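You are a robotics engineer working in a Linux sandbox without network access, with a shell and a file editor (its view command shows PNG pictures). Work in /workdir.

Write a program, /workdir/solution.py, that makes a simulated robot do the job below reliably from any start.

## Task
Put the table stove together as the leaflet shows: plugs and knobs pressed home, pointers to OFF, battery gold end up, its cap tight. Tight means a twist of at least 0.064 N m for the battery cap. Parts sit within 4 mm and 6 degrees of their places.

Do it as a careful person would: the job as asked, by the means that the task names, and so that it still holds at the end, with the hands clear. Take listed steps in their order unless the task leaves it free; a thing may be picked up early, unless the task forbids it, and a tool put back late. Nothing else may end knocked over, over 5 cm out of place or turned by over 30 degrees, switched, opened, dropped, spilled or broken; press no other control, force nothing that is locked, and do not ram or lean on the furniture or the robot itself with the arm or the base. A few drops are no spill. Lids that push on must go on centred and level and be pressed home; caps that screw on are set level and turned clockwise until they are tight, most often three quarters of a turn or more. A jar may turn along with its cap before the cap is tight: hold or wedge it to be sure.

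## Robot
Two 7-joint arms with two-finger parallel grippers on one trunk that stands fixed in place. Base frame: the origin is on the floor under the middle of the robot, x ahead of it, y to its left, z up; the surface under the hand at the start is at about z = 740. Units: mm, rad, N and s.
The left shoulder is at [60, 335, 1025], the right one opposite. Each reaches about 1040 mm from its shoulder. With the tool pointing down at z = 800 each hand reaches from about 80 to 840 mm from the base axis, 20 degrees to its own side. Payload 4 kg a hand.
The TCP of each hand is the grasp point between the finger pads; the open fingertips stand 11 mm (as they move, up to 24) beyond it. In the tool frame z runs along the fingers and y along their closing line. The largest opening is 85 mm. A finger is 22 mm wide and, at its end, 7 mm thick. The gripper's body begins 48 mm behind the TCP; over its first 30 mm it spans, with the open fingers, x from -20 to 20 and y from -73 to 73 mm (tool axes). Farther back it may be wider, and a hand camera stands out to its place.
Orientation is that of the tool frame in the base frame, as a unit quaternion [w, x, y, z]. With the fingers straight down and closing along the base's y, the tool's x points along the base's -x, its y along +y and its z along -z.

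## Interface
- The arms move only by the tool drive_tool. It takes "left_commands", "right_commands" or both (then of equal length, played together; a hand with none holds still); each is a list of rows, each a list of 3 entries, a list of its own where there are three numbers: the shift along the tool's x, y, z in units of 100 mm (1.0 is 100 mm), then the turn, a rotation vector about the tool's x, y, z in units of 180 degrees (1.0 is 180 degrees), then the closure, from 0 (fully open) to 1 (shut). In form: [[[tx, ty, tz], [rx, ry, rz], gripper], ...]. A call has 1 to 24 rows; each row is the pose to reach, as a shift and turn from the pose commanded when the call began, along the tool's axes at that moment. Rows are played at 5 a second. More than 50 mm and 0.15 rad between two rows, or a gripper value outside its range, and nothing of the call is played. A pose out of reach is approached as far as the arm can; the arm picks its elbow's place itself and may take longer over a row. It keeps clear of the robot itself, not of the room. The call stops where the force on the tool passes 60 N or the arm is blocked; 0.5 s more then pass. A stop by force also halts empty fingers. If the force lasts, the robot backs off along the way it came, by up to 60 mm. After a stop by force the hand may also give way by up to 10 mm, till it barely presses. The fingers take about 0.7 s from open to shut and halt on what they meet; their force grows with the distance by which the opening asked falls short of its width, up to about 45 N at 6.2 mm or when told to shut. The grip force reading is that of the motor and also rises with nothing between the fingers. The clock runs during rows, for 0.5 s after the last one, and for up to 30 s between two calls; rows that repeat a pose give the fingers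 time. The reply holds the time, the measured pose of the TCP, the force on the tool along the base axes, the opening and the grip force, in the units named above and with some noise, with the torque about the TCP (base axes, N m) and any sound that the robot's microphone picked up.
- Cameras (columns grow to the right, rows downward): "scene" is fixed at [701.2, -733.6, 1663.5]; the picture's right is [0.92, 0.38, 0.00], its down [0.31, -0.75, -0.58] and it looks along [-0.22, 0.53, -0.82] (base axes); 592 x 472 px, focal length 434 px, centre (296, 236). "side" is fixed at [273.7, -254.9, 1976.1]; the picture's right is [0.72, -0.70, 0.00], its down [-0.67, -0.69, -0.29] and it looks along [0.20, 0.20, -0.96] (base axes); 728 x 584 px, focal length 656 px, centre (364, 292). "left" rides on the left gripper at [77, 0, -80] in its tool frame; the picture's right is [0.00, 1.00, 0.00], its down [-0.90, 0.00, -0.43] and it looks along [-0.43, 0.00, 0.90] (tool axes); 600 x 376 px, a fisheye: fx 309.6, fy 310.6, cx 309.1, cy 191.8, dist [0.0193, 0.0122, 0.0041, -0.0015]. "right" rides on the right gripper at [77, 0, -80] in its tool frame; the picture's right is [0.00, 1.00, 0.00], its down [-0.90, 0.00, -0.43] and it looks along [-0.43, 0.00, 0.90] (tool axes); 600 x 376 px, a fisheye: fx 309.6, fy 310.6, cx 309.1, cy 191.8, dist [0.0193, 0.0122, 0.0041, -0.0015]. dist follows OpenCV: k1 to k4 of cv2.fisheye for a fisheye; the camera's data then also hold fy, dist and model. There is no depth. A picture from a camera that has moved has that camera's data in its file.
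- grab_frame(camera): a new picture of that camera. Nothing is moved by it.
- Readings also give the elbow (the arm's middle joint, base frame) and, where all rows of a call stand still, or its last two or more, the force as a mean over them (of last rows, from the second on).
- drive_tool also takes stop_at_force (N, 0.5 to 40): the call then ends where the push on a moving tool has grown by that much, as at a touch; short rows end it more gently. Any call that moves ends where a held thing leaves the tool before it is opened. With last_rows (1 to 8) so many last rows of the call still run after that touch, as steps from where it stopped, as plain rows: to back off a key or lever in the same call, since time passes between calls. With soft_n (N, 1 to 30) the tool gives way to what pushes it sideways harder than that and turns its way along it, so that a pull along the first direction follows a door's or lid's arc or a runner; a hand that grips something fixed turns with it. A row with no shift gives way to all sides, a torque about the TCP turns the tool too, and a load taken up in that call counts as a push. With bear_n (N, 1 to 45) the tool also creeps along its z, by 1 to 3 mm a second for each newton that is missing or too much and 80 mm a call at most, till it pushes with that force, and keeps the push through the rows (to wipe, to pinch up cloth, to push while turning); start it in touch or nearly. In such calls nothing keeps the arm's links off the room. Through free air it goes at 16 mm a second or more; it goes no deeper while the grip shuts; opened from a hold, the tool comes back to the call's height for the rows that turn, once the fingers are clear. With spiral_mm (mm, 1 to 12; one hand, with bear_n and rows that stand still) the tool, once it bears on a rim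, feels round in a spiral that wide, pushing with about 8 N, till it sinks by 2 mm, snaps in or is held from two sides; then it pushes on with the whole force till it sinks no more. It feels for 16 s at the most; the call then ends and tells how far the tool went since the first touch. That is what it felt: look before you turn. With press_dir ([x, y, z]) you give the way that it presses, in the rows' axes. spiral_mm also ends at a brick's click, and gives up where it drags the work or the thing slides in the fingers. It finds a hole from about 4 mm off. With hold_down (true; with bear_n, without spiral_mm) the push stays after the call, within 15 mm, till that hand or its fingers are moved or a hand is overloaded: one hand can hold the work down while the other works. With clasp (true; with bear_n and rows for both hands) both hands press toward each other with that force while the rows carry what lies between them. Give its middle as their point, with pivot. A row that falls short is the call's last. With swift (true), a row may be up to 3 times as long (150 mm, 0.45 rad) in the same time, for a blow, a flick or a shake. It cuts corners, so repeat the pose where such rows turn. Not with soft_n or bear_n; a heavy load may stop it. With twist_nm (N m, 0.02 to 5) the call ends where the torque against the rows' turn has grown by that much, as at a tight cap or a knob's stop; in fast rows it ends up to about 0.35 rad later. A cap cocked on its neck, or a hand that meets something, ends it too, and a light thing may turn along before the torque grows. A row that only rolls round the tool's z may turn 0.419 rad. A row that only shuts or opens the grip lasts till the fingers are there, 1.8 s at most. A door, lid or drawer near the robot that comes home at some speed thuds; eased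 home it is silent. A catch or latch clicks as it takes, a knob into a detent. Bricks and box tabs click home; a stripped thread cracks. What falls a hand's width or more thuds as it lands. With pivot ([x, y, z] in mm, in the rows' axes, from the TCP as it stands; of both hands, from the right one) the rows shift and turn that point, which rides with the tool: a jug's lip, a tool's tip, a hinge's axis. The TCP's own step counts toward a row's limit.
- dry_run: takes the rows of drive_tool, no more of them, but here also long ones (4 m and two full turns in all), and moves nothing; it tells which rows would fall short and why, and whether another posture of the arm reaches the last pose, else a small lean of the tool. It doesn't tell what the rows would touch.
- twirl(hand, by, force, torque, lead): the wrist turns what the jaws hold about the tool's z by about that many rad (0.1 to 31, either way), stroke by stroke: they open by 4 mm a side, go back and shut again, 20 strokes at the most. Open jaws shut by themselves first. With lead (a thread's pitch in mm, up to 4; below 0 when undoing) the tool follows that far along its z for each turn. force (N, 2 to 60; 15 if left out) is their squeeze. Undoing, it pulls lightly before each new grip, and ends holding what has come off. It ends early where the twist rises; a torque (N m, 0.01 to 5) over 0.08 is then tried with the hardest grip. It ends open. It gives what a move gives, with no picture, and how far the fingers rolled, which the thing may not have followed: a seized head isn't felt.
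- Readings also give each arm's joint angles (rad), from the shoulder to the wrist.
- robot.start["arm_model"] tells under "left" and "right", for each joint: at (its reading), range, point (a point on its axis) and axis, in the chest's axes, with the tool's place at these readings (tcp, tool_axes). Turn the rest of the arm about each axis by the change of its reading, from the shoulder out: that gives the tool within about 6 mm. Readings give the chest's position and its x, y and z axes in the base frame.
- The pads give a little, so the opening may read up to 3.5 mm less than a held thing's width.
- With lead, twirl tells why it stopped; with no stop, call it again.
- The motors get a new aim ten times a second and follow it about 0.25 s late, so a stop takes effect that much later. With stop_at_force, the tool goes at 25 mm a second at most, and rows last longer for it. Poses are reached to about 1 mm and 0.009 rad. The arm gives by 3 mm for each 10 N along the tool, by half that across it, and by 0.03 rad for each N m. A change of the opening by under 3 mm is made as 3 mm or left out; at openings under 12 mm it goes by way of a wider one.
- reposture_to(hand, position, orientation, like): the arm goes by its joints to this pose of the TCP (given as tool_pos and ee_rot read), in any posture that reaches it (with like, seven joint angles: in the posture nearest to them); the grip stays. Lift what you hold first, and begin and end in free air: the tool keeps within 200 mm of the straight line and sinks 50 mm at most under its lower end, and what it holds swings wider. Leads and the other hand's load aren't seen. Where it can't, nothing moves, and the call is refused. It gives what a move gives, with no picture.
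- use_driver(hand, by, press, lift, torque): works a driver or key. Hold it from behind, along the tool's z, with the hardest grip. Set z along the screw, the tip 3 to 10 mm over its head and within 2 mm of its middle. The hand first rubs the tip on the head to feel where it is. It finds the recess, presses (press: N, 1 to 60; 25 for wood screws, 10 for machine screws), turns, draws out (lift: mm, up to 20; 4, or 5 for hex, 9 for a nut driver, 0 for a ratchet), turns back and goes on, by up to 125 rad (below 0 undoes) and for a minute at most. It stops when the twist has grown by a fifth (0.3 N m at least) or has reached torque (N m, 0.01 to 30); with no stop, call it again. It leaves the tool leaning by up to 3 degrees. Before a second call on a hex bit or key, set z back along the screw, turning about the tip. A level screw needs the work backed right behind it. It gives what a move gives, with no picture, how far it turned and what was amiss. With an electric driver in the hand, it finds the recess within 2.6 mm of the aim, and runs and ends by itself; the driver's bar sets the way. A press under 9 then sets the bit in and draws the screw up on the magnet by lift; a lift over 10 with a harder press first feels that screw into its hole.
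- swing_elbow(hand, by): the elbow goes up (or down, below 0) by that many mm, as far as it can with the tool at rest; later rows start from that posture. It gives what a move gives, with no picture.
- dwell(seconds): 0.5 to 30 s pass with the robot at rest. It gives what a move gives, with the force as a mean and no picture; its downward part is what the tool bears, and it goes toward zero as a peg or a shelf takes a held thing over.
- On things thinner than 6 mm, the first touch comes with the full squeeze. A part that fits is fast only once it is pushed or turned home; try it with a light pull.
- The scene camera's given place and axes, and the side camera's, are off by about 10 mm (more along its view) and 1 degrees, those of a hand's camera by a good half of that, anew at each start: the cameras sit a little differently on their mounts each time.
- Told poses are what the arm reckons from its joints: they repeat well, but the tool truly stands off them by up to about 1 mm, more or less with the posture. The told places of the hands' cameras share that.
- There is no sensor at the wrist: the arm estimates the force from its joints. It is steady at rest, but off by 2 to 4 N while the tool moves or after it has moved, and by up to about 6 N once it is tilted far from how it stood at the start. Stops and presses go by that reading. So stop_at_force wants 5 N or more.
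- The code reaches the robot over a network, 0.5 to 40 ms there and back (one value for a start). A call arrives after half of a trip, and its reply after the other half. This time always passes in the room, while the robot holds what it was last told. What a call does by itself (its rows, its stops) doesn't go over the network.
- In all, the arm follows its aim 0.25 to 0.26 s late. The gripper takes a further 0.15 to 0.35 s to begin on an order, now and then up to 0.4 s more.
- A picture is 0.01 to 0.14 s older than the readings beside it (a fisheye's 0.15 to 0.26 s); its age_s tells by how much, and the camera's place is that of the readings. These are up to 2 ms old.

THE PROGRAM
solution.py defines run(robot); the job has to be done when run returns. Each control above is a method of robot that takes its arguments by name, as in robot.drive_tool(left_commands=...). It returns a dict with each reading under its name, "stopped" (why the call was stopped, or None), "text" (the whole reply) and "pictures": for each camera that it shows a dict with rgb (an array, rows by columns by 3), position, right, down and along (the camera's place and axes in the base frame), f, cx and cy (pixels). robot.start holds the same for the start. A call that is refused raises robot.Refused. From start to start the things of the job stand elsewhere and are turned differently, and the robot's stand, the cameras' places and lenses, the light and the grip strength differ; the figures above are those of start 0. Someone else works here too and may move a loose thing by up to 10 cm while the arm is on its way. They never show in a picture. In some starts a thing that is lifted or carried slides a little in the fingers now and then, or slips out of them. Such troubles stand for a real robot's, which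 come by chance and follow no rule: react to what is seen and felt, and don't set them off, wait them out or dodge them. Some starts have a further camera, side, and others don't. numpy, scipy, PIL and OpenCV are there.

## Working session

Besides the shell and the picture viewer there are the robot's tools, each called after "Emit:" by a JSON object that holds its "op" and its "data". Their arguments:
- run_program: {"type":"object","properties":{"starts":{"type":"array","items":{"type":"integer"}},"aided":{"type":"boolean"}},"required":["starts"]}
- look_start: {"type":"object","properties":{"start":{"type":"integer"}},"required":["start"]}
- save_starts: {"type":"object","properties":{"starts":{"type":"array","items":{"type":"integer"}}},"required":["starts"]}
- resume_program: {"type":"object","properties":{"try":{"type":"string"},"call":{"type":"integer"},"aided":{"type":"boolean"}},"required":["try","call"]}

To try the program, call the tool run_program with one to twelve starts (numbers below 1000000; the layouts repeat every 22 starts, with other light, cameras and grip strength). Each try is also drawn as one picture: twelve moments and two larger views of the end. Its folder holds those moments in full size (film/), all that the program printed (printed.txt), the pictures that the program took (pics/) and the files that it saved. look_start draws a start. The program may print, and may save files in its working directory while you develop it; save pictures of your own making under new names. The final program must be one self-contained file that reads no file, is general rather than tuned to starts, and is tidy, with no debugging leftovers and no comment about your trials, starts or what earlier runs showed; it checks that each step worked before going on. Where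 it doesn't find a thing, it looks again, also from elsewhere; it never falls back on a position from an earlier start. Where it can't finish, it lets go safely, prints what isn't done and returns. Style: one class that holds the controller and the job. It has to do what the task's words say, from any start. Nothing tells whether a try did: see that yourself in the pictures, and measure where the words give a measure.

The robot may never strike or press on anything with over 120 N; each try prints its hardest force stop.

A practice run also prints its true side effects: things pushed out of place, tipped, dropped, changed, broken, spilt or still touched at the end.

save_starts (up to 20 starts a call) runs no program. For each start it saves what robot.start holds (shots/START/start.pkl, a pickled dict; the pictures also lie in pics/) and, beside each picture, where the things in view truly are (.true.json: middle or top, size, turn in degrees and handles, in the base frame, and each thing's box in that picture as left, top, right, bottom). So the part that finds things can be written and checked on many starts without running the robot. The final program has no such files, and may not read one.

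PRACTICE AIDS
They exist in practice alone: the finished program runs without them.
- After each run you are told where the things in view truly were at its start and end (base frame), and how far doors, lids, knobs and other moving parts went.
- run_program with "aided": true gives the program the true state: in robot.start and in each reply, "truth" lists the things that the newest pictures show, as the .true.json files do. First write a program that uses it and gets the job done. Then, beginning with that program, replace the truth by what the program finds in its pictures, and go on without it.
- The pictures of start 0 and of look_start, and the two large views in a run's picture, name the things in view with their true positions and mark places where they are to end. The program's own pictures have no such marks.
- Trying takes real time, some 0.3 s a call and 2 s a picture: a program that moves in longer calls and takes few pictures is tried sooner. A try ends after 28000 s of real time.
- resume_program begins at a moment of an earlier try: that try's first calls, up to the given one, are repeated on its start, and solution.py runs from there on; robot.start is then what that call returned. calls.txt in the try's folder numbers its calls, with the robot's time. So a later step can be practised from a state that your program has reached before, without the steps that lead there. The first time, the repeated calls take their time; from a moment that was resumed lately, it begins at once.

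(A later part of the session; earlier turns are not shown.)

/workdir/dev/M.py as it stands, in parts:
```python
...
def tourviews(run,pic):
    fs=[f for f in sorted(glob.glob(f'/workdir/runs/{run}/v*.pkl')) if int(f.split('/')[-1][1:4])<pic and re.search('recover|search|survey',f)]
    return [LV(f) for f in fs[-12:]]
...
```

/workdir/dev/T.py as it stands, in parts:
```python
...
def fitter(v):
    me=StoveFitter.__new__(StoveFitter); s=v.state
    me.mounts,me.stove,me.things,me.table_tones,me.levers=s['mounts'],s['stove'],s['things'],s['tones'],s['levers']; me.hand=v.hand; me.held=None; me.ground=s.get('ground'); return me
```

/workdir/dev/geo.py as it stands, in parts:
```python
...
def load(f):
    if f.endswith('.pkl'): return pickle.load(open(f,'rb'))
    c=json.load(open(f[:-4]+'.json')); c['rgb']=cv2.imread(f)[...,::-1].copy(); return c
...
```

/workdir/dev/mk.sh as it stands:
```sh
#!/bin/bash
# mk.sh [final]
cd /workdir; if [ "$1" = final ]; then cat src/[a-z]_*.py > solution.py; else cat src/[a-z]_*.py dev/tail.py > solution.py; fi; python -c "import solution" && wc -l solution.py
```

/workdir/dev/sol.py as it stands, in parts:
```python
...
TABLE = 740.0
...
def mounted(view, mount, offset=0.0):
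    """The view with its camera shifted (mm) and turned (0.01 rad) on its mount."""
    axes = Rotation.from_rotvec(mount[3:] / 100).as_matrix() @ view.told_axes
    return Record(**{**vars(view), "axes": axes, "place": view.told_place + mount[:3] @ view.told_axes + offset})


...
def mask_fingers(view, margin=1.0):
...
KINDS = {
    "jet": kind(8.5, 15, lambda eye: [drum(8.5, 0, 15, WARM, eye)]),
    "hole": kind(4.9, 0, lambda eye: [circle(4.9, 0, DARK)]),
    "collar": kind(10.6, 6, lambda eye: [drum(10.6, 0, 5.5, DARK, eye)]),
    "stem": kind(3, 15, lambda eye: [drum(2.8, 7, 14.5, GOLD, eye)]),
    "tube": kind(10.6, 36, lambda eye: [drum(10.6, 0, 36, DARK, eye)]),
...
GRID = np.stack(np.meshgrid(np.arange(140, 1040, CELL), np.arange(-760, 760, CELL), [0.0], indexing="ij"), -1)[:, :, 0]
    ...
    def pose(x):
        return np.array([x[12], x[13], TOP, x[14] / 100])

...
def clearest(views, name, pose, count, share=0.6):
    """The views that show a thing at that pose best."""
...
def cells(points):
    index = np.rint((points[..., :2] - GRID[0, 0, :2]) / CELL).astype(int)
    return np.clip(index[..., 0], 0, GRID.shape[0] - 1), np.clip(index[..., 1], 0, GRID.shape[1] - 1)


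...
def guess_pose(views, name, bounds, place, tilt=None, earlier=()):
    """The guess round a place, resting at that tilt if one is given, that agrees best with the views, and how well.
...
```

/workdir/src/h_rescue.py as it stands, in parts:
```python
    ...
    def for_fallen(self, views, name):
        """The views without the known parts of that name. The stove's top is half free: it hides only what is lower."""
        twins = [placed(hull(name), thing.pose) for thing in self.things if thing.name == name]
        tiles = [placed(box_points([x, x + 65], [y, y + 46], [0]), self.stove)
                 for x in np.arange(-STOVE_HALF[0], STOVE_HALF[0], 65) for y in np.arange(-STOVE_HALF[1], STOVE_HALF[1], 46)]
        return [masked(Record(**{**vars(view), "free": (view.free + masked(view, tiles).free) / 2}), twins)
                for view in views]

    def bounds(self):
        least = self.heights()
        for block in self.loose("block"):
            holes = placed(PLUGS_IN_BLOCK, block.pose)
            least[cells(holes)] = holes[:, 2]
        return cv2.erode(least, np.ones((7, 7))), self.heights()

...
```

```bash
cd /workdir; cat src/i_*.py; cat dev/x_slip.py dev/tail.py
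```

```text
    def find_stove_again(self):
        """Looks at the whole stove from high up, in case it has been moved."""
        views = []
        for y in (-100, 100):
            view = self.look_at(np.r_[self.stove[0], y + 60 * SIDE[self.hand], TOP], self.arm.turn, 330)
            views.append(self.without_load(view))
        grey = mosaic(views, TOP, self.table_tones)["grey"]
        pose, _ = find_rectangle(grey, STOVE_HALF, TOP, self.stove[3] + np.arange(-0.45, 0.46, 0.03))
        pose, score = max((fit(view, stove_outline, pose, (0, 1, 3), (12, 6, 3, 2)) for view in views), key=lambda r: r[1])
        if score > 0.25:
            self.stove_is_at(pose)

    # ------------------------------------------------------------ taking a part

    def approach(self, step, failed):
        """Brings a hand over a part for this step and measures the part there; gives it and the grip for it."""
        name, near = step.name, None
        for _ in range(6):
            if near is not None or not self.loose(name):
                self.search(name, near)
            seat, parts = self.on_stove(step.place), self.loose(name)
            part = parts[0] if name == "spark plug" else max(parts, key=lambda thing: thing.pose[1] * step.place[1])
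            below = [thing for thing in self.things
                     if thing.mounted and np.hypot(*(thing.pose - seat)[:2]) < 5 and not KINDS[thing.name].hole]
            seat[2] = max(seat[2], step.entry - KINDS[name].tips)
            grip = plan_grip(part, seat, self.heights(part, *below), self.hand, failed)
            if grip.cost == np.inf:
                raise RuntimeError(f"the {name} is out of reach")
            self.use(grip.hand)
            self.arm.opening = max(jaws(name)[0], 30)
            sign = self.loose("block")[0] if part.slot else part
            shape, before = KINDS[sign.name], sign.pose
            view = self.look_at(before[:3] + 10 * UP, stance(grip, before, grip.take)[1], max(165, 3 * shape.radius))
            sign.pose, score = locate(view, shape.outline, before, shape.period)
            near = None if score > 0.45 else before
            if near is None and np.linalg.norm((sign.pose - before)[:2]) < 6:
                if sign is part:
                    grip.take += sign.pose[3] - before[3]
                else:
                    self.fill_block()
                    part = self.loose(name)[0]
                if self.still_there(sign, part, grip):
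                    return part, grip
                near = before
            if near is not None:
                self.forget(sign)
        raise RuntimeError(f"the {name} could not be made out")

    def still_there(self, sign, part, grip):
        """A last look, at the part or at what it stands in, with the fingertips just over it."""
        tcp, turn = stance(grip, part.pose, grip.take)
        high = max(self.arm.tcp[2], self.clear_height(tcp, turn))
        self.move((np.r_[self.arm.tcp[:2], high], self.arm.turn), (np.r_[tcp[:2], high], turn), stride=25)
        self.arm.opening = jaws(part.name)[0]
        self.lower(tcp + (KINDS[part.name].height - KINDS[part.name].tips + 5) * UP, stride=5, force=8)
        self.move((self.arm.tcp, turn))
        pose, score = locate(self.corrected(self.picture()), KINDS[sign.name].outline, sign.pose, reaches=(4, 2))
        return score > 0.3 and np.linalg.norm(pose - sign.pose) < 3.5

    def take(self, part, grip):
        tcp, _ = stance(grip, part.pose, grip.take)
        self.arm.opening = jaws(part.name)[0]
        short = self.lower(tcp, stride=5, force=8)
        if short > 3:
            raise RuntimeError(f"the fingers met something {short:.0f} mm above their place on the {part.name}")
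        width = self.jaws_to(0)
        if abs(width - KINDS[part.name].width) > 3:
            raise RuntimeError(f"the jaws shut to {width:.1f} mm on the {part.name}")
        grip.offset = grip.offset + (self.read("tool_pos") - tcp) * UP
        self.held, self.snapped = Record(part=part, grip=grip), False
        self.rise(24, stride=8)

    def holding(self):
        return self.held is not None and abs(self.read("gripper_width") - self.held.grip.width) < 3

    def in_hand(self):
        """Where the held part is if it has not slid, with the yaw of its seat."""
        return np.r_[self.read("tool_pos") - about_z(self.arm.turn[0]) @ self.held.grip.offset, self.stove[3]]

    def without_load(self, view):
        if self.held is None or KINDS[self.held.part.name].hole:
            return view
        return masked(view, [placed(hull(self.held.part.name), self.in_hand())])

    # ------------------------------------------------------------ mounting it

    def aim(self, step):
        """Carries the part beside its seat, looks at both, and gives the TCP and turn that put it home."""
        shape, grip = KINDS[step.name], self.held.grip
        for first in True, False:
            seat = self.on_stove(step.place)
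            tcp, turn = stance(grip, seat, grip.leave)
            back = 0 if shape.hole else 32 + 0.6 * shape.radius + 30 * np.sin(turn[1])
            self.travel(tcp + (self.tallest() + 15 - seat[2]) * UP - back * level(turn[0]), turn)
            if not self.holding():
                raise RuntimeError(f"the {step.name} slipped out of the fingers")
            view = self.corrected(self.picture())
            base = self.mounted_at(seat, step.onto)
            pose, score = locate(self.without_load(view), KINDS[step.onto].outline, base.pose)
            offset = (pose - base.pose) * (score > 0.35)
            if score > 0.35 or not first:
                break
            self.find_stove_again()
        if base.pose[2] == TOP or np.linalg.norm(offset) > 5:   # parts higher up have play of their own
            self.stove_is_at(self.stove + offset)
        elif shape.hole:
            offset /= 2
        return stance(grip, seat + offset - self.held_offset(view), grip.leave)

    def held_offset(self, view):
        """How far the held part is seen to have slid from its place in the hand; small amounts are doubted."""
        name, expected = self.held.part.name, self.in_hand()
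        expected[:3] += 1.3 * unit(expected[:3] - view.place)       # it looks a little farther off than it is
        pose, _ = locate(view, KINDS[name].outline, expected)
        free = (0, 1) if name == "drip tray" else (0, 1, 2)
        pose, score = fit(view, unsigned(KINDS[name].outline), pose, free, (4, 3, 2, 2, 2))
        offset = (pose - expected)[:3] @ about_z(self.arm.turn[0])
        doubt = np.array({"drip tray": (2, 3, 1), "spark plug": (12, 12, 12)}.get(name, (1.2, 9, 1.5)))
        return np.r_[about_z(self.arm.turn[0]) @ (offset ** 3 / (offset ** 2 + doubt ** 2)), 0] * (score > 0.35)

    def seat(self, step):
        """Lowers the part onto its seat, and feels for the way in if it lands on the rim."""
        depth = step.entry - TOP - step.place[2]
        enough = depth - min(0.55 * depth, 13)
        for _ in range(3):
            home, turn = self.aim(step)
            start = home + (depth + (36 if KINDS[step.name].hole else 10)) * UP
            self.move((np.r_[home[:2], self.arm.tcp[2]], turn), (start, turn), stride=20)
            self.lower(home - 6 * UP)
            on_rim = self.read("tool_pos")[2] - home[2] > enough
            if self.holding() and on_rim:
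                self.stay(3, bear_n=8, spiral_mm=4)
                self.take_stock()
            if not self.holding():
                raise RuntimeError(f"the {step.name} slipped out of the fingers")
            if self.read("tool_pos")[2] - home[2] <= enough:
                if on_rim and KINDS[step.onto].look:        # feeling about drags a loose base aside: ease it back
                    self.move((self.arm.tcp + (home - self.arm.tcp) * [0.5, 0.5, 0], turn), settle=1)
                return
        raise RuntimeError(f"the {step.name} did not go onto its seat")

    def let_go(self):
        name, width, self.held = self.held.part.name, self.held.grip.width, None
        self.jaws_to(max(jaws(name)[1], width + 8))
        self.rise(KINDS[name].height - KINDS[name].tips + 12, stride=10)

    def over(self, part, opening, tips):
        """Brings the upright hand over a mounted part; gives the TCP that has the fingertips at that height on it."""
        grip = Record(lean=(0, 0), offset=(tips + fingertip(opening)) * UP)
        layers, points = with_margins(self.heights(part)), hand_points(opening)
        cost, bearing = best_stance(self.hand, grip, part.pose, self.arm.turn[:1], layers, points)
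        if cost > 1.5:
            options = [(*best_stance(hand, grip, part.pose, ALL_ROUND, layers, points), hand) for hand in SIDE]
            _, bearing, hand = min(options, key=lambda option: option[0] + (option[2] != self.hand))
            self.use(hand)
        tcp, turn = stance(grip, part.pose, bearing)
        above = tcp + (KINDS[part.name].height - tips + 14) * UP
        self.arm.opening = opening
        if cost > 1.5:
            self.travel(above, turn)
        else:
            self.move((above, turn), settle=3)
        return tcp

    def push_down(self):
        """Pushes harder step by step until something snaps, giving way sideways so that the stove stays put."""
        sag = -0.2 * level(heading(self.arm.tcp - SHOULDER[self.hand]))
        gone, force = np.zeros(3), np.zeros(3)
        while force[2] < 51 and gone[2] > -54 and not self.snapped:
            shift = 0.2 * force * [1, 1, 0] + 3 * (sag - UP)
            self.drive([(shift @ self.arm.axes, np.zeros(3))] * 3)
            if self.reading["stopped"]:
                return self.take_stock()
            gone, force = gone + shift, self.read("force")
        self.drive([(-gone @ self.arm.axes * k / 4, np.zeros(3)) for k in range(1, 5)])

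    def pinch_pin(self, plug):
        """Shuts the jaws on a plug's pin, so that they can push on its shoulder without sliding off."""
        self.lower(self.over(plug, 16, 47.5), stride=4)
        for _ in range(4):
            width = self.jaws_to(0)
            if 0.7 < width < 5:
                return
            self.jaws_to(16)
            self.rise(3 if width > 5 else -3)
        raise RuntimeError("the spark plug is not in its hole")

    def press(self, part):
        """Presses a plug or a knob home."""
        for _ in range(3):
            if self.snapped:
                return
            if part.name == "spark plug":
                self.pinch_pin(part)
                self.lower(self.arm.tcp - 8 * UP)
            elif not 4 < self.lower(self.over(part, 0, KINDS[part.name].height) - 8 * UP) < 14:
                raise RuntimeError(f"the {part.name} is not on its seat")
            self.push_down()
            self.jaws_to(16)
            self.rise(25)
        if not self.snapped:
            print(f"A {part.name} was pressed hard but was not heard to snap home.")

    def tighten(self, cap):
        """Turns the battery cap clockwise until the wrist feels it tight, and feels that it has gone down."""
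        for _ in range(3):
            self.lower(self.over(cap, 42, 5), stride=5, force=8)
            tight = any(self.twirl(by=24, torque=0.12, lead=2) for _ in range(3))
            self.rise(30)
            height = self.lower(self.over(cap, 0, KINDS[cap.name].height) - 14 * UP) - 14
            self.rise(20)
            if tight and height < -THREAD / 2:
                cap.pose[2] -= THREAD
                return
            if tight:                                   # cocked on its neck: undo it and start again
                self.lower(self.over(cap, 42, 5), stride=5, force=8)
                self.twirl(by=-4, lead=-2)
                self.rise(30)
        raise RuntimeError("the battery cap did not get tight")

    def twirl(self, **how):
        self.reading = self.robot.twirl(hand=self.hand, force=20, **how)
        tight = "torque" in (self.reading["stopped"] or "")
        self.take_stock()
        self.jaws_to(42)
        return tight

    def is_seen(self, name, seat, enough=0.33):
        """Checks by sight, if need be from two sides, that a part is on its seat."""
        shape = KINDS[name]
        target = seat[:3] + shape.height * UP * (not shape.hole)
        for turn in self.arm.turn, np.array([self.arm.turn[0] - np.copysign(1.2, self.arm.twist), 0, 0]):
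            view = self.look_at(target, turn, max(150, 3 * shape.radius))
            pose, score = fit(view, unsigned(shape.outline), seat, (0, 1, 3) if shape.period else (0, 1))
            if score > enough and np.linalg.norm((pose - seat)[:2]) < 4.8 and abs(pose[3] - seat[3]) < 0.1:
                return True
        return False

    def mount(self, step):
        """One step of the leaflet, with fresh tries after a mishap."""
        failed, part = [], None
        for attempt in range(7):
            try:
                if not (attempt and self.recover(part, step, attempt > 1)):
                    part, grip = self.approach(step, failed)
                    failed.append(grip)
                    self.take(part, grip)
                    self.seat(step)
                    self.let_go()
                self.out_of_block(part)
                part.pose, part.mounted = self.on_stove(step.place), True
                if part.name in ("spark plug", "knob"):
                    self.press(part)
                elif part.name == "battery cap":
                    self.tighten(part)
                if self.is_seen(part.name, part.pose):
                    return
                print(f"Mishap: the {part.name} is not seen on its seat.")
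            except (RuntimeError, self.robot.Refused) as mishap:
                print(f"Mishap: {mishap}.")
        raise RuntimeError(f"the {step.name} could not be mounted")

    def recover(self, part, step, repeated):
        """Frees the hand after a mishap and finds out afresh how the part lies; tells whether it fell onto its seat."""
        dropped, seat = self.held is not None and not self.holding(), self.on_stove(step.place)
        near = self.in_hand() if dropped else part and part.pose
        self.free_hand()
        if dropped and np.hypot(*(near - seat)[:2]) < 8 and self.is_seen(part.name, seat, enough=0.5):
            return True
        if part and (dropped or repeated or not part.slot):
            self.out_of_block(part)
            self.forget(part)
            if part.name in self.missing():
                self.rescue(part.name, [self.corrected(view) for view in self.tour()], near)
        return False

    def free_hand(self):
        """Sets a held part down at its place on the table, and lifts the empty hand."""
        if self.holding():
            tcp, turn = stance(self.held.grip, self.held.part.pose, self.held.grip.take)
            self.travel(tcp + 25 * UP, turn)
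            self.lower(tcp - 40 * UP, force=5)
            self.let_go()
        elif self.arm.opening == 0:
            self.jaws_to(min(self.read("gripper_width") + 10, 85))
        self.held = None
        self.rise(max(self.clear_height(self.arm.tcp, self.arm.turn) - self.arm.tcp[2], 5))

    def centre(self, step):
        """A pan rest stands loose: if it is seen off the middle of its burner, it is drawn back there."""
        seat = self.on_stove(step.place)
        rest, cap = self.mounted_at(seat, step.name), self.mounted_at(seat, step.onto)
        grip = plan_grip(rest, seat, self.heights(rest), self.hand, [])
        self.use(grip.hand)
        self.arm.opening = opening = jaws(rest.name)[0]
        for _ in range(3):
            view = self.look_at(seat[:3], stance(grip, seat, grip.take)[1], 250)
            pose, score = locate(view, rest_outline, seat, with_yaw=True)
            off = (pose - seat - (locate(view, KINDS[cap.name].outline, cap.pose)[0] - cap.pose) / 2)[:3]
            if score < 0.45 or np.linalg.norm(off) < 2.2:
                return
            tcp, turn = stance(grip, pose, grip.take + pose[3] - seat[3])
            self.travel(tcp + 25 * UP, turn)
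            if self.lower(tcp, stride=5, force=8) < 3 and abs(self.jaws_to(0) - grip.width) < 3:
                self.move((tcp - off + UP, turn), settle=1)
            self.jaws_to(opening)

    def assemble(self):
        steps = list(LEAFLET)
        try:
            self.survey()
            while steps:
                self.mount(steps[0])
                steps.pop(0)
            for step in LEAFLET:
                if step.name == "pan rest":
                    self.centre(step)
            print("The stove is put together.")
        except (RuntimeError, LookupError, self.robot.Refused) as mishap:
            print(f"Stopped, since {mishap}. Not done: {', '.join(step.name for step in steps)}.")
            with suppress(RuntimeError, self.robot.Refused):
                self.free_hand()
        with suppress(RuntimeError, self.robot.Refused):
            self.go_to_post(PARK)


def run(robot):
    StoveFitter(robot).assemble()


# ---- injected drops (development only)
_drive = StoveFitter.drive; _S = Record(rng=None, last=None, left=None, seen=[])
def _slip_drive(self, rows, **o):
    if _S.rng is None: _S.rng = np.random.default_rng(int(abs(self.robot.start['left_tool_pos'][0]) * 10) + SEED)
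    if self.held is not None and _L.tag.startswith(('take', 'aim')):
        if self.held is not _S.last:
            n = sum(t.mounted for t in self.things); _S.last = self.held
            _S.left = int(_S.rng.integers(3, 17)) if n not in _S.seen and _S.rng.random() < CHANCE.get(self.held.part.name, CHANCE['']) else None
            _S.seen.append(n)
        if _S.left is not None:
            if _S.left < len(rows):
                c = max(1 - (self.held.grip.width + 10) / 85, 0); k = _S.left; _S.left = None; rows = (list(rows) + [rows[-1]] * 4)[:k + 4]
                self.reading = self.robot.drive_tool(**{f"{self.hand}_commands": [[(a / 100).tolist(), (b / np.pi).tolist(), c if i >= k else 1.] for i, (a, b) in enumerate(rows)]})
                self.take_stock(); self.jaws_to(0); _say('DROP', self.held.part.name); raise RuntimeError('dropped ' + self.held.part.name)
            _S.left -= len(rows)
    _drive(self, rows, **o)
StoveFitter.drive = _slip_drive


# ---- development logging
import pickle as _pk, traceback as _tb, re as _re
np.set_printoptions(suppress=True, linewidth=200, precision=2)
_L = Record(f=None, n=0, me=None, tag='', depth=0, calls=0)
def _say(*a):
    print('%6.1f' % _L.me.reading['time_s'] if _L.me else '', *a, file=_L.f, flush=True)
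def _extra(r):
    return ' | '.join(x for x in r['text'].split('\n') if x and not x.startswith(('time_s','left_','right_','chest','truth','left joints','right joints','stopped')))[:400]
class _R:
    def __init__(s, r): s.r = r; s.start = r.start; s.Refused = r.Refused
    def grab_frame(s, **k):
        r = s.r.grab_frame(**k); me = _L.me; _L.n += 1; _L.calls += 1; h = k['camera']
        d = dict(r['pictures'][h]); d['truth'] = r.get('truth'); d['read'] = {a: b for a, b in me.reading.items() if a not in ('pictures', 'text', 'truth')}
        d['state'] = dict(levers=me.levers, mounts=me.mounts, stove=me.stove, things=me.things, slots=me.slots, tones=me.table_tones, held=me.held, ground=None if me.ground is None else me.ground.astype(np.int16), table=me.table, call=_L.calls)
        _pk.dump(d, open('v%03d_%s_%s.pkl' % (_L.n, h, _L.tag), 'wb')); _say('  pic', _L.n, h, _L.tag)
        return r
    def __getattr__(s, n):
        def f(**k):
            _L.calls += 1; r = getattr(s.r, n)(**k); h = _L.me.hand; o = {a: b for a, b in k.items() if 'commands' not in a}
            print('%6.1f' % r['time_s'], '    .', h[0], n if n != 'drive_tool' else len(k[h + '_commands']), o or '', r[h + '_tool_pos'], 'F', r[h + '_force'], 'w', r[h + '_gripper_width'], 'q7', r[h + '_joint angles'][6], ('STOP ' + r['stopped'].split('; the commanded')[0]) if r['stopped'] else '', _extra(r), file=_L.f, flush=True)
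            return r
        return f
def _brief(x):
    if isinstance(x, Record): return '<view>' if hasattr(x, 'colour') else '{' + ' '.join('%s' % _brief(v) for v in vars(x).values()) + '}'
    if isinstance(x, (tuple, list)): return '(' + ' '.join(_brief(v) for v in x) + ')'
    if isinstance(x, (float, np.floating)): return '%.2f' % x
    return '' if x is None else str(x)
def _wrapm(name):
    g = getattr(StoveFitter, name)
    def f(self, *a, **k):
        old = _L.tag; what = getattr(a[0], 'name', a[0] if isinstance(a[0], str) else '') if a else ''
        _L.tag = name + '-' + what.replace(' ', ''); _say('>', name, what)
        try:
            r = g(self, *a, **k)
            if r is not None: _say('<', name, what, _brief(r))
            return r
        except Exception as e:
            if not getattr(e, 'told', 0): _say('!!', name, what, repr(e)[:300]); e.told = 1
            raise
        finally: _L.tag = old
    setattr(StoveFitter, name, f)
for _n in 'survey search approach take aim seat press tighten centre is_seen mount recover rescue look_closely hand_over set_down stand_up find_stove_again held_offset'.split():
    if hasattr(StoveFitter, _n): _wrapm(_n)
_fit, _find = fit, find_things
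def fit(view, shape, pose, *a, **k):
    r = _fit(view, shape, pose, *a, **k)
    if not _L.depth and _L.f: _say('  fit', _L.tag, r[0], 'd', r[0] - pose, 'score %.2f' % r[1])
    return r
_locate = locate
def locate(view, shape, pose, *a, **k):
    _L.depth += 1; r = _locate(view, shape, pose, *a, **k); _L.depth -= 1
    if not _L.depth and _L.f: _say('  fit', _L.tag, r[0], 'd', r[0] - pose, 'score %.2f' % r[1])
    return r
def find_things(*a, **k):
    _L.depth += 1; r = _find(*a, **k); _L.depth -= 1
    _say('  found', len(r), 'of', len(a[2]), [(t.name, t.pose.round(1).tolist(), round(float(t.score), 2)) for t in r]); return r
def _wrapf(name):
    g = globals()[name]
    def f(*a, **k):
        _L.depth += 1
        try: r = g(*a, **k)
        finally: _L.depth -= 1
        _say('  =', name, _brief(r[:5] if isinstance(r, list) else r).replace('\n', '')); return r
    globals()[name] = f
for _n in 'likely_places make_out plan_rescue'.split(): _wrapf(_n)
def run(robot):
    _L.f = open('log.txt', 'w'); me = _L.me = StoveFitter(_R(robot))
    try: me.assemble()
    except Exception: _say(_tb.format_exc()); print(_tb.format_exc()[-500:])
    _say('mounts', me.mounts)
```

```bash
cd /workdir; dev/mk.sh final; ls runs | tail -12; ls runs/026_start1 | grep -v pkl; cat runs/026_start1/printed.txt | tail; grep -n "STOP" runs/026_start1/log.txt | tail -3; cat dev/F.py dev/M.py dev/T.py
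```

```text
1667 solution.py
025_start59
025_start60
026_start0
026_start1
026_start15
026_start16
026_start17
026_start18
026_start19
026_start20
026_start21
026_start3
calls.txt
film
film.png
log.txt
pics
printed.txt
solution.py
Mishap: the left hand was stopped: stopped in row 5 (left hand): the held thing left the tool; the commanded pose is now the measured one.
Mishap: dropped spark plug.
Mishap: the left hand was stopped: stopped in row 24 (left hand): the force on the tool passed its limit at 60 N (the readings are from after the stop); the commanded pose is now the measured one.
Stopped, since no spark plug was found. Not done: spark plug, drip tray, drip tray, big head, small head, big cap, small cap, simmer cap, pan rest, pan rest, chrome ring, chrome ring, knob, knob, battery, battery cap.
202: 272.7     . r 15 {'stop_at_force': 6} [616.9, -89.5, 839.8] F [0.8, -2.0, 2.1] w 8.4 q7 -0.185 STOP stopped in row 14 (right hand): the force on the tool changed by as much as was asked 
209: 281.4     . r 5 {'stop_at_force': 6} [617.2, -89.5, 855.5] F [0.3, -0.4, 2.5] w 1.6 q7 -0.194 STOP stopped in row 4 (right hand): the force on the tool changed by as much as was asked 
386: 657.0     . l 24  [801.5, 756.5, 871.3] F [2.2, -2.4, -2.1] w 85.3 q7 0.606 STOP stopped in row 24 (left hand): the force on the tool passed its limit at 60 N (the readings are from after the stop) stops so far: 1, the hardest at 60 N
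from T import *
import re
def group(run,pic):
    fs=[]
    for n in range(pic-2,pic+1):
        fs+=glob.glob(f'/workdir/runs/{run}/v%03d_*look_closely*.pkl'%n)
    V=[LV(f) for f in fs]; me=fitter(V[-1]); me.ground=me.ground.astype(float); me.table=V[-1].state['table']
    name=next(n for n in BODIES if n.replace(' ','')==fs[-1].split('-')[-1][:-4])
    return me,name,me.for_fallen(V,name)
def logged(run):
    out=[];pic=0
    for l in open(f'/workdir/runs/{run}/log.txt'):
        if ' pic ' in l: pic=int(l.split()[2])
        m=re.search(r'= make_out \{(.*?) \[(.*?)\] \[(.*)\] (\S+)\}',l)
        if m:
            a=np.array([float(x) for x in re.findall(r'-?\d+\.\d*',m[3])]).reshape(3,3)[:,2]; out.append((pic,m[1],np.r_[np.array(m[2].split(),float)+a*BODIES[m[1]].middle,a]))
    return out
def draw(v,name,g,out=150,pts=True):
    sh=BODIES[name]; ax=g[None,None,3:]; P=np.vstack([silhouette(v,g[None,None,:3]-sh.middle*ax,ax,*c[:3])[0][0] for c in sh.cylinders+sh.marks])
    return show(v,P if pts else None,g[:3],max(34,KINDS[name].radius*1.3),out)
if __name__=='__main__':
    ims=[];lab=[]
    for a in sys.argv[2:]:
        s,p=map(int,a.split(':')); run=f'{sys.argv[1]}_start{s}'; me,name,V=group(run,p); g=next(x[2] for x in logged(run) if x[0]==p)
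        for i in range(3): ims.append(draw(V[min(i,len(V)-1)],name,g,pts=i!=2)); lab.append(f'{a} {name}' if i==0 else '')
    sheet(ims,9,labels=lab)
# M.py run start:firstpic[:x:y:half] -> colour mosaics of the tour before that picture
from F import *
def tourviews(run,pic):
    fs=[f for f in sorted(glob.glob(f'/workdir/runs/{run}/v*.pkl')) if int(f.split('/')[-1][1:4])<pic and re.search('recover|search|survey',f)]
    return [LV(f) for f in fs[-12:]]
def colour(V,x0,x1,y0,y1,z=745,res=1.):
    P=np.stack(np.meshgrid(np.arange(x1,x0,-res),np.arange(y1,y0,-res),[z],indexing='ij'),-1)[:,:,0]; best=np.zeros(P.shape[:2]); out=np.zeros(P.shape[:2]+(3,),np.uint8)
    me=fitter(V[-1]); on=(np.abs(((P-me.stove[:3])@about_z(me.stove[3]))[...,:2])<STOVE_HALF).all(-1); P[on,2]=805
    for v in V:
        u=project(v,P); r=P-v.place; w=np.where(on,sample(v.free,u)>.99,sample(me.without_stove(v).free,u)>.99)*r[...,2]**2/(r**2).sum(-1)**1.5; m=w>best; out[m]=sample(v.rgb[...,::-1].copy(),u)[m]; best=np.maximum(best,w)
    return gamma(out,.8)
if __name__=='__main__':
    ims=[]
    for a in sys.argv[2:]:
        s,p,*c=map(int,a.split(':')); x,y,h=c or (560,0,400); V=tourviews(f'{sys.argv[1]}_start{s}',p)
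        ims.append(cv2.resize(colour(V,x-h,x+h,y-h,y+h,res=h/230),(460,460)))
    sheet(ims,3,labels=sys.argv[2:])
import sys,glob,pickle,json,os,time
src=''.join(open(f).read() for f in sorted(glob.glob('/workdir/src/[a-z]_*.py')))
open('/workdir/dev/sol.py','w').write(src)
from sol import *
import sol
from geo import sheet,gamma
def lv(f,h=None):
    c=pickle.load(open(f,'rb')); h=h or ('right' if 'right' in f.split('/')[-1] else 'left'); r=c['read']; q=r[h+'_ee_rot']
    v=make_view(c,h,np.array(r[h+'_tool_pos']),Rotation.from_quat([*q[1:],q[0]]).as_matrix(),r[h+'_gripper_width'],c.get('state',{}).get('levers',{}).get(h,np.array([0,-34.97,-105.3])))
    v.rgb=c['rgb']; v.truth=c.get('truth'); v.name=f.split('/')[-1][:-4]; return v
def survey(s): return [lv(f) for f in sorted(glob.glob(f'/workdir/runs/016_start{s}/s_*.pkl'))]
def show(v,P,C,half,out=300,g=.75,col=None):
    u=project(v,np.array(C,float)); s=out/(2*half*v.focal[0]/np.linalg.norm(np.array(C)-v.place))
    im=gamma(cv2.warpAffine(v.rgb[...,::-1].copy(),np.array([[s,0,out/2-s*u[0]],[0,s,out/2-s*u[1]]]),(out,out),flags=cv2.INTER_CUBIC),g)
    if P is not None:
      for i,q in enumerate((project(v,P[:,:3])-u)*s+out/2):
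        if abs(q).max()<2000: cv2.circle(im,(int(q[0]*16),int(q[1]*16)),16,(0,255,0) if col is None or col[i] else (0,0,255),-1,cv2.LINE_AA,4)
    return im
S6=(5,6,10,17,25,38)
np.set_printoptions(suppress=True,linewidth=200,precision=2)
def LV(f):
    v=lv(f,'right' if '_right_' in f.split('/')[-1] else 'left'); v.state=pickle.load(open(f,'rb'))['state']; v.f=f
    return mask_fingers(mounted(v,v.state['mounts'][v.hand]))
def G(run,tag): return [LV(f) for f in sorted(glob.glob(f'/workdir/runs/{run}/v*_{tag}.pkl'))]
def nearest(v,name,mounted=None,ahead=45):
    p=v.tcp+v.tool[:,0]*ahead
    return min([t for t in v.state['things'] if t.name==name and mounted in(None,t.mounted)],key=lambda t:np.linalg.norm(t.pose[:2]-p[:2]))
def fitshow(v,shape,pose,half,z=0,free=(0,1),out=270,reaches=(9,5,3,2)):
    p,sc=fit(v,shape,pose,free,reaches); o=moved(outline_in(v,shape,p),p); m=match(v,o,2)
    im=show(v,o[m.visible],p[:3]+[0,0,z],half,out,col=((m.weight>.5)&(abs(m.offset)<1))[m.visible]); cv2.putText(im,'%s %.2f'%((p-pose)[list(free)].round(1),sc),(3,14),0,.5,(0,255,255),1); return im
def recal(run):
    V=G(run,'survey-'); st=G(run,'aim-throat')[0].state['stove']; return calibrate([mask_fingers(v,12) for v in V],st)
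def fitter(v):
    me=StoveFitter.__new__(StoveFitter); s=v.state
    me.mounts,me.stove,me.things,me.table_tones,me.levers=s['mounts'],s['stove'],s['things'],s['tones'],s['levers']; me.hand=v.hand; me.held=None; me.ground=s.get('ground'); return me
```

```bash
cd /workdir; sed -n 195,215p runs/026_start1/log.txt | cut -c1-260; python dev/sumres.py -a runs/026_start1 | cut -c1-300; sed -n 378,388p runs/026_start1/log.txt | cut -c1-200
```

```text
 267.4   fit aim-sparkplug [616.8  -89.67 802.    -0.01] d [0.68 0.55 0.   0.  ] score 0.67
 267.4 > held_offset 
 267.4   fit held_offset- [581.61 -90.76 856.57  -0.01] d [ 0.66 -0.08  0.    0.  ] score 0.54
 267.4   fit held_offset- [582.43 -90.91 857.82  -0.01] d [ 0.82 -0.15  1.25  0.  ] score 0.55
 267.4 < held_offset  [ 0.02 -0.    0.01  0.  ]
 267.4 < aim spark plug ([616.78 -89.67 838.69] [0. 0. 0.])
 269.4     . r 7  [616.7, -89.4, 867.2] F [0.8, -0.9, 0.8] w 8.4 q7 -0.192  
 272.7     . r 15 {'stop_at_force': 6} [616.9, -89.5, 839.8] F [0.8, -2.0, 2.1] w 8.4 q7 -0.185 STOP stopped in row 14 (right hand): the force on the tool changed by as much as was asked 
 274.0     . r 2  [616.9, -89.5, 839.8] F [0.8, -2.0, 1.5] w 16.7 q7 -0.185  
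 275.5     . r 5  [616.7, -89.7, 870.8] F [2.6, -0.7, -0.5] w 16.7 q7 -0.197  
 275.5 > press spark plug
 277.1     . r 5  [616.4, -89.6, 871.9] F [2.4, -0.4, 0.0] w 16.7 q7 -0.197  
 278.8     . r 6 {'stop_at_force': 6} [617.1, -89.7, 855.5] F [0.4, 0.0, 2.3] w 16.7 q7 -0.194  
 280.1     . r 2  [617.1, -89.7, 855.5] F [0.3, -0.1, 2.3] w 1.6 q7 -0.194  
 281.4     . r 5 {'stop_at_force': 6} [617.2, -89.5, 855.5] F [0.3, -0.4, 2.5] w 1.6 q7 -0.194 STOP stopped in row 4 (right hand): the force on the tool changed by as much as was asked 
 282.5     . r 3  [616.9, -89.3, 855.4] F [0.4, -0.7, 7.0] w 1.6 q7 -0.195  
 283.6     . r 3  [616.9, -89.6, 855.3] F [-0.1, -0.2, 11.6] w 1.6 q7 -0.194  
 284.7     . r 3  [616.9, -89.7, 855.3] F [-0.8, 0.2, 15.5] w 1.6 q7 -0.19  
 285.8     . r 3  [616.9, -89.4, 855.2] F [-0.7, -0.1, 19.2] w 1.6 q7 -0.19  
 286.9     . r 3  [617.1, -89.4, 855.2] F [-0.7, 0.2, 22.9] w 1.9 q7 -0.188  
 288.0     . r 3  [617.5, -88.6, 854.8] F [0.2, 0.5, 26.3] w 1.9 q7 -0.188  
_start1 THROAT @78 T26 | p29(757,341,740)t0 s1.04
   SPARK PLUG @319 T58...... T88.... !!@657.0'the left hand was stopped: stopped in row 24 (left han T112...... T141...... T171...... !!@1282.4'no spark plug was found')
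 634.1     . r 20  [329.0, -579.3, 1070.3] F [0.6, 0.4, 1.7] w 85.3 q7 2.311  
 638.5     . l 19  [688.5, 279.1, 828.6] F [3.2, 1.0, 0.7] w 85.3 q7 0.789  
 638.5   pic 98 left look_closely-sparkplug
 641.2     . l 11  [755.2, 181.7, 846.5] F [4.2, -0.5, -0.2] w 85.3 q7 0.459  
 641.2   pic 99 left look_closely-sparkplug
 644.0     . l 11  [649.4, 130.5, 829.1] F [4.4, -1.5, -0.1] w 85.3 q7 0.532  
 644.0   pic 100 left look_closely-sparkplug
 644.0   = make_out {spark plug [733.87 160.57 808.19] [[-0.57 -0.78  0.26] [-0.71  0.63  0.32] [-0.41  0.   -0.91]] 0.44}
 657.0     . l 24  [801.5, 756.5, 871.3] F [2.2, -2.4, -2.1] w 85.3 q7 0.606 STOP stopped in row 24 (left hand): the force on the tool passed its limit at 60 N (the readings are from after the stop) s
 657.0 !! look_closely spark plug RuntimeError('the left hand was stopped: stopped in row 24 (left hand): the force on the tool passed its limit at 60 N (the readings are from after the stop); the com
 657.0 > recover spark plug
```

View /workdir/runs/026_start1/film.png

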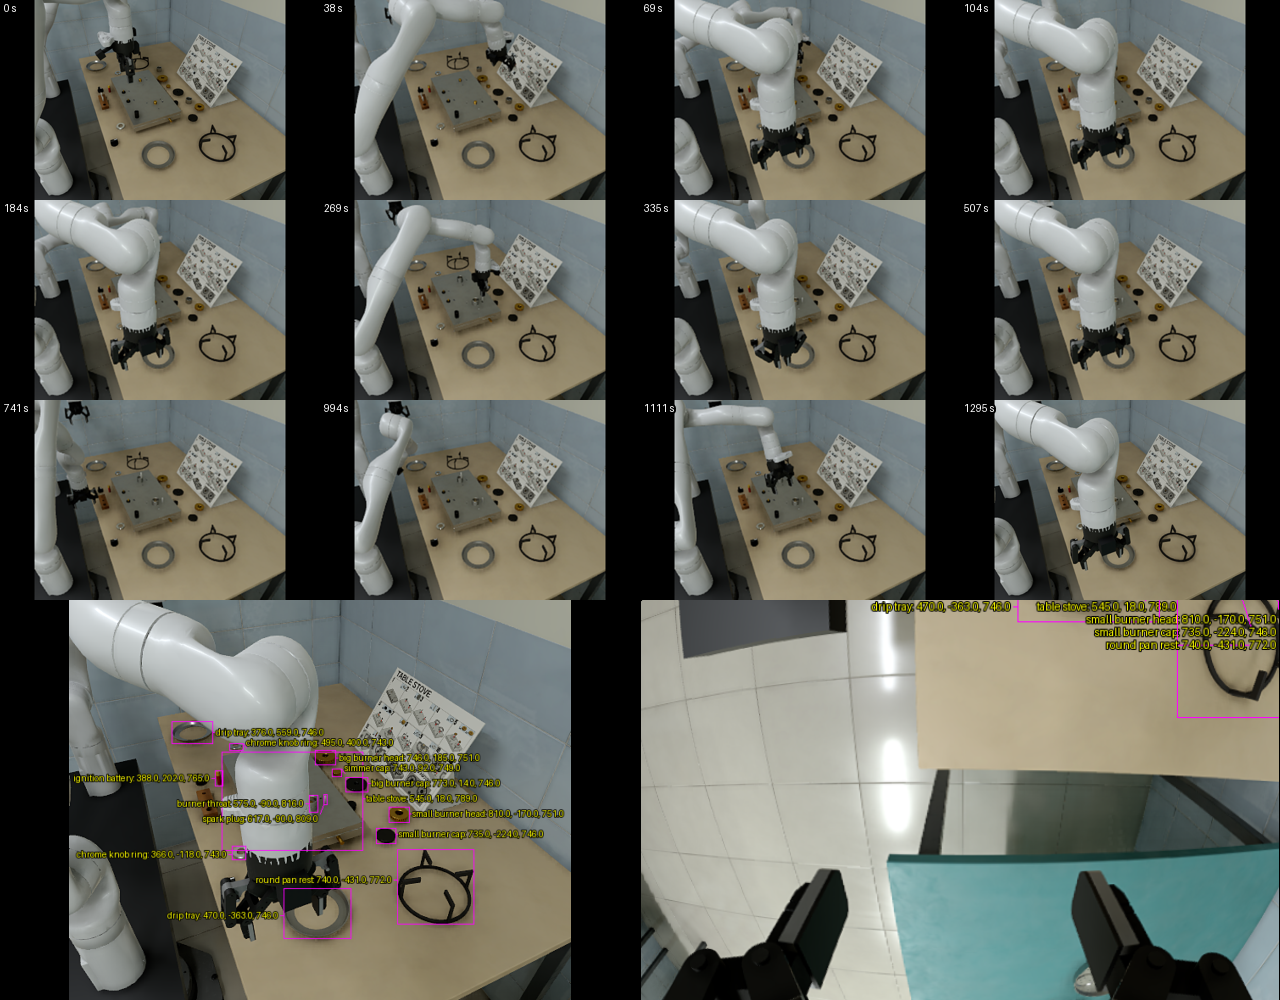

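```bash
cd /workdir/dev; cat > q.py <<'E'
from T import *
for r in sorted(glob.glob('/workdir/runs/02[256]_start*')):
    f=sorted(glob.glob(r+'/v013*.pkl'))[0]; s=pickle.load(open(f,'rb'))['state']
    if s.get('table') is None: continue
    P=GRID[s['table']]; T=[t for t in s['things'] if not t.mounted]
    print(r[-11:],'table x',P[:,0].min(),P[:,0].max(),'y',P[:,1].min(),P[:,1].max(),'parts y %.0f %.0f x %.0f %.0f'%(min(t.pose[1]-KINDS[t.name].radius for t in T),max(t.pose[1]+KINDS[t.name].radius for t in T),min(t.pose[0]-KINDS[t.name].radius for t in T),max(t.pose[0]+KINDS[t.name].radius for t in T)))
E
python q.py; grep "likely_places" ../runs/026_start1/log.txt | cut -c1-250
```

```text
022_start40 table x 216.0 1038.0 y -606.0 758.0 parts y -424 656 x 234 837
022_start41 table x 160.0 1038.0 y -656.0 754.0 parts y -559 599 x 271 844
022_start42 table x 216.0 1038.0 y -658.0 752.0 parts y -462 596 x 230 799
022_start43 table x 160.0 1038.0 y -658.0 754.0 parts y -436 559 x 213 829
022_start44 table x 216.0 1038.0 y -656.0 752.0 parts y -510 584 x 228 769
022_start45 table x 262.0 1038.0 y -658.0 752.0 parts y -515 633 x 266 837
022_start46 table x 266.0 1038.0 y -606.0 758.0 parts y -400 602 x 281 852
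022_start47 table x 264.0 1038.0 y -608.0 758.0 parts y -452 648 x 289 910
022_start48 table x 214.0 1038.0 y -656.0 754.0 parts y -462 577 x 223 808
022_start49 table x 214.0 1038.0 y -658.0 754.0 parts y -451 574 x 200 794
022_start50 table x 264.0 1038.0 y -658.0 754.0 parts y -521 614 x 265 863
022_start51 table x 264.0 1038.0 y -708.0 704.0 parts y -559 511 x 287 860
025_start45 table x 266.0 1038.0 y -658.0 752.0 parts y -515 633 x 266 837
025_start46 table x 266.0 1038.0 y -606.0 758.0 parts y -400 603 x 280 851
025_start51 table x 264.0 1038.0 y -708.0 704.0 parts y -559 511 x 287 860
025_start52 table x 266.0 1038.0 y -608.0 758.0 parts y -426 620 x 293 920
025_start53 table x 158.0 1038.0 y -656.0 756.0 parts y -440 577 x 203 800
025_start54 table x 158.0 1038.0 y -760.0 656.0 parts y -654 491 x 221 796
025_start55 table x 216.0 1038.0 y -760.0 654.0 parts y -549 490 x 246 804
025_start56 table x 160.0 1038.0 y -656.0 752.0 parts y -497 607 x 215 794
025_start57 table x 216.0 1038.0 y -658.0 752.0 parts y -482 514 x 226 822
025_start58 table x 264.0 1038.0 y -658.0 752.0 parts y -456 646 x 262 834
025_start59 table x 170.0 1038.0 y -708.0 704.0 parts y -484 525 x 289 852
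025_start60 table x 216.0 1038.0 y -708.0 704.0 parts y -487 513 x 206 832
/026_start0 table x 216.0 1038.0 y -658.0 754.0 parts y -510 584 x 228 770
/026_start1 table x 160.0 1038.0 y -656.0 754.0 parts y -514 634 x 267 837
026_start15 table x 266.0 1038.0 y -710.0 704.0 parts y -484 526 x 290 853
026_start16 table x 216.0 1038.0 y -706.0 706.0 parts y -486 514 x 206 832
026_start17 table x 170.0 1038.0 y -606.0 758.0 parts y -444 660 x 261 869
026_start18 table x 216.0 1038.0 y -608.0 758.0 parts y -424 656 x 233 837
026_start19 table x 266.0 1038.0 y -656.0 752.0 parts y -560 598 x 271 843
026_start20 table x 216.0 1038.0 y -658.0 752.0 parts y -462 596 x 231 799
026_start21 table x 214.0 1038.0 y -658.0 752.0 parts y -436 558 x 212 828
/026_start3 table x 266.0 1038.0 y -606.0 758.0 parts y -451 647 x 289 910
 129.3   = likely_places ([760.06 341.38 760.33] [525.31 250.62 820.09] [1040.82 -652.6   764.22] [ 370.5  -116.75  762.36] [916.3  752.34 763.28])
 370.2   = likely_places ([584.68 152.07 851.71] [302.18 107.13 765.74] [742.01 178.62 785.73] [694.48 175.41 760.42] [512.6  258.53 803.98])
 552.1   = likely_places ([339.19 109.47 783.36] [584.77 151.58 853.47] [ 800.44 -164.64  791.76] [740.24 185.18 782.29] [908.64 744.1  759.17])
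 708.2   = likely_places ([302.94 103.93 766.49] [268.7  -67.22 761.47] [584.98 152.29 850.12] [349.96  97.43 782.47] [506.68 742.03 759.95])
 910.0   = likely_places ([584.25 151.48 853.82] [302.81 111.34 769.12] [166.46 368.13 755.5 ] [400.51 626.18 759.19] [739.74 183.98 783.07])
1121.3   = likely_places ([ 879.98 -645.19  759.3 ] [326.77 597.85 779.15] [ 768.16 -356.18  760.76] [445.66 738.4  761.75] [741.86 183.88 790.88])
```

```bash
cd /workdir/dev; python M.py 026 1:58:480:50:200 16:136:560:0:400 16:136:400:0:200; grep -n -B6 -A3 "DROP spark" ../runs/026_start1/log.txt | cut -c1-150;  grep -n -B6 -A3 "DROP battery cap" ../runs/026_start16/log.txt | cut -c1-150
```

```text
239- 313.0     . l 2  [329.3, 107.9, 801.5] F [2.5, 0.4, 0.2] w 8.1 q7 0.253  
240- 314.5     . l 5  [329.5, 107.5, 824.7] F [2.4, -0.6, 0.1] w 8.1 q7 0.234  
241- 314.5 > seat spark plug
242- 314.5 > aim spark plug
243- 317.9     . l 14  [584.4, 150.5, 914.6] F [1.7, 0.9, 0.5] w 18.1 q7 -0.129  
244- 319.2     . l 2  [584.4, 150.5, 914.6] F [1.7, 1.1, 0.6] w 0.0 q7 -0.129  
245: 319.2 DROP spark plug
246- 319.2 !! aim spark plug RuntimeError('dropped spark plug')
247- 319.2 > recover spark plug
248- 320.5     . l 2  [584.4, 150.5, 914.6] F [1.6, 0.8, 0.5] w 10.0 q7 -0.129  
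891- 984.0     . r 2  [749.2, -137.1, 767.3] F [0.3, -1.5, 2.6] w 29.6 q7 2.421  
892- 985.5     . r 5  [749.1, -136.5, 791.2] F [0.9, -0.6, 0.7] w 29.6 q7 2.428  
893- 985.5 > seat battery cap
894- 985.5 > aim battery cap
895- 987.0     . r 5  [730.9, -140.6, 907.9] F [0.9, -1.8, 0.9] w 40.4 q7 2.327  heard: thud
896- 988.3     . r 2  [731.2, -140.0, 908.1] F [0.3, -1.2, 0.5] w 0.0 q7 2.328  
897: 988.3 DROP battery cap
898- 988.3 !! aim battery cap RuntimeError('dropped battery cap')
899- 988.3 > recover battery cap
900- 989.6     . r 2  [731.2, -140.0, 908.1] F [0.3, -1.3, 0.4] w 10.0 q7 2.328  
```

View /workdir/tmp/a.png

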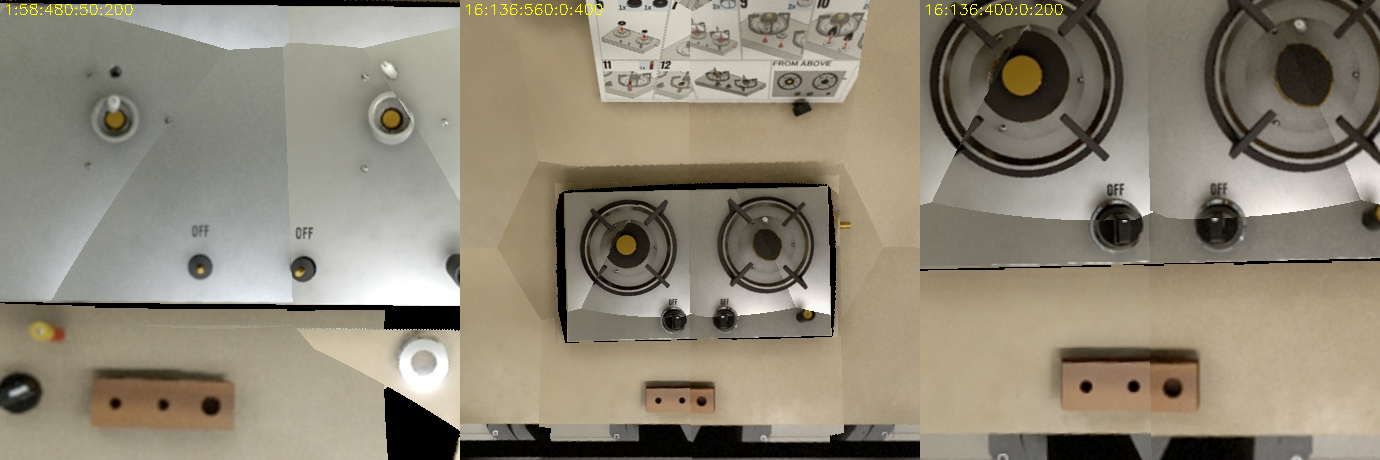

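```bash
cd /workdir/dev
cat t18.py; cat > q.py <<'E'
from M import *
run='026_start16'; V=tourviews(run,136); me=fitter(V[-1]); me.ground=me.ground.astype(float); me.table=V[-1].state['table']
print([ (x,me.ground[cells(np.array([x,-193.]))],me.table[cells(np.array([x,-193.]))]) for x in range(750,800,4)])
V0=[mask_fingers(mounted(v,me.mounts[v.hand])) for v in tourviews(run,13)]
name='battery cap'; now,then=me.for_fallen(V,name),me.for_fallen(V0,name); b=me.bounds()
for tile in GRID[25::50, 25::50].reshape(-1,3):
    if np.hypot(*(tile[:2]-[774,-193]))<100:
        n,t=[clearest(some,name,np.r_[tile[:2],TABLE,0],3,.15) for some in (now,then)]
        print(tile,me.table[cells(tile)],guess_pose(n,name,b,tile,earlier=t))
E
python q.py; grep likely_places ../runs/026_start16/log.txt | tail -3 | cut -c1-200
```

```text
from M import *
from multiprocessing import Pool
C=[('024_start12',29,'spark plug',334,100),('024_start7',98,'spark plug',395,66),('024_start10',66,'spark plug',405,-110),('024_start14',87,'spark plug',346,100),('024_start8',63,'spark plug',370,130),
('024_start9',72,'knob',308,70),('024_start13',116,'big cap',621,303),('024_start10',46,'throat',802,115),('024_start11',97,'throat',797,-21),('024_start14',49,'big cap',651,296),('024_start8',100,'knob',396,214),('024_start12',81,'throat',536,340),('024_start13',148,'pan rest',670,-217),('024_start7',29,'simmer cap',804,-259)]
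def one(c):
    run,pic,name,x,y=c; V=tourviews(run,pic-2); me=fitter(V[-1]); me.ground=me.ground.astype(float); me.table=V[-1].state['table']
    E=me.for_fallen(G(run,'survey-'),'none'); V=me.for_fallen(V,name); b=me.bounds(); out=[]
    for tile in GRID[25::50,25::50][me.table[25::50,25::50]]:
        if np.hypot(tile[0]-x,tile[1]-y)>200: continue
        now,then=[clearest(s,name,np.r_[tile[:2],TABLE,0],3,.15) for s in (V,E)]; g,s=guess_pose(now,name,b,tile,earlier=then); out.append((s,np.hypot(g[0]-x,g[1]-y)<26))
    return '%s:%d %s %.2f/%.2f'%(run[9:],pic,name[-4:],max([s for s,t in out if t]+[0]),max(s for s,t in out if not t))
for a in sys.argv[1:]:
    exec(a,vars(sol)); print(a,' | '.join(Pool(2).map(one,[c for c in C if c[2]==getattr(sol,'ONLY',c[2])])))
[(750, np.float64(740.0), np.True_), (754, np.float64(740.0), np.True_), (758, np.float64(740.0), np.True_), (762, np.float64(740.0), np.True_), (766, np.float64(740.0), np.True_), (770, np.float64(740.0), np.True_), (774, np.float64(740.0), np.True_), (778, np.float64(740.0), np.True_), (782, np.float64(740.0), np.True_), (786, np.float64(748.0), np.False_), (790, np.float64(756.0), np.False_), (794, np.float64(764.0), np.False_), (798, np.float64(772.0), np.False_)]
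[ 690. -210.    0.] True (array([ 642.35, -192.7 ,  757.46,    0.97,    0.06,   -0.23]), np.float64(0.18612588047514564))
[ 790. -210.    0.] False (array([ 772.43, -192.88,  750.93,   -0.12,   -0.36,   -0.92]), np.float64(0.740928168083875))
[ 790. -110.    0.] False (array([ 769.78, -170.29,  758.23,   -0.93,    0.31,   -0.21]), np.float64(0.2203244078255749))
1039.3   = likely_places ([592.06  81.99 829.87] [404.31  29.37 828.03] [521.06  38.39 829.17] [545.58 -61.18 829.09] [ 551.96 -199.67  829.71])
1185.0   = likely_places ([400.58  35.83 853.92] [592.09  81.98 829.8 ] [522.02  38.52 829.19] [419.71 -69.29 840.93] [532.47 173.71 830.31])
1329.3   = likely_places ([403.39 -62.07 830.09] [590.32  90.98 830.53] [541.11  42.87 829.48] [414.92  47.83 843.52] [553.24 -66.86 829.83])
```

```bash
cd /workdir/dev; python sumres.py -a ../runs/026_start20 ../runs/026_start3 | grep -i tray | cut -c1-900
```

```text
start20 DRIP TRAY @234 T42 | p45(342,479,740)t0 s.88
   DRIP TRAY @388 T65.. T83.. T101...... !!@752.3'no drip tray was found')
   DRIP TRAY @828 T126.
   DRIP TRAY @1133 T165.. T183.. T201..... !!@1493.4'no drip tray was found')
```

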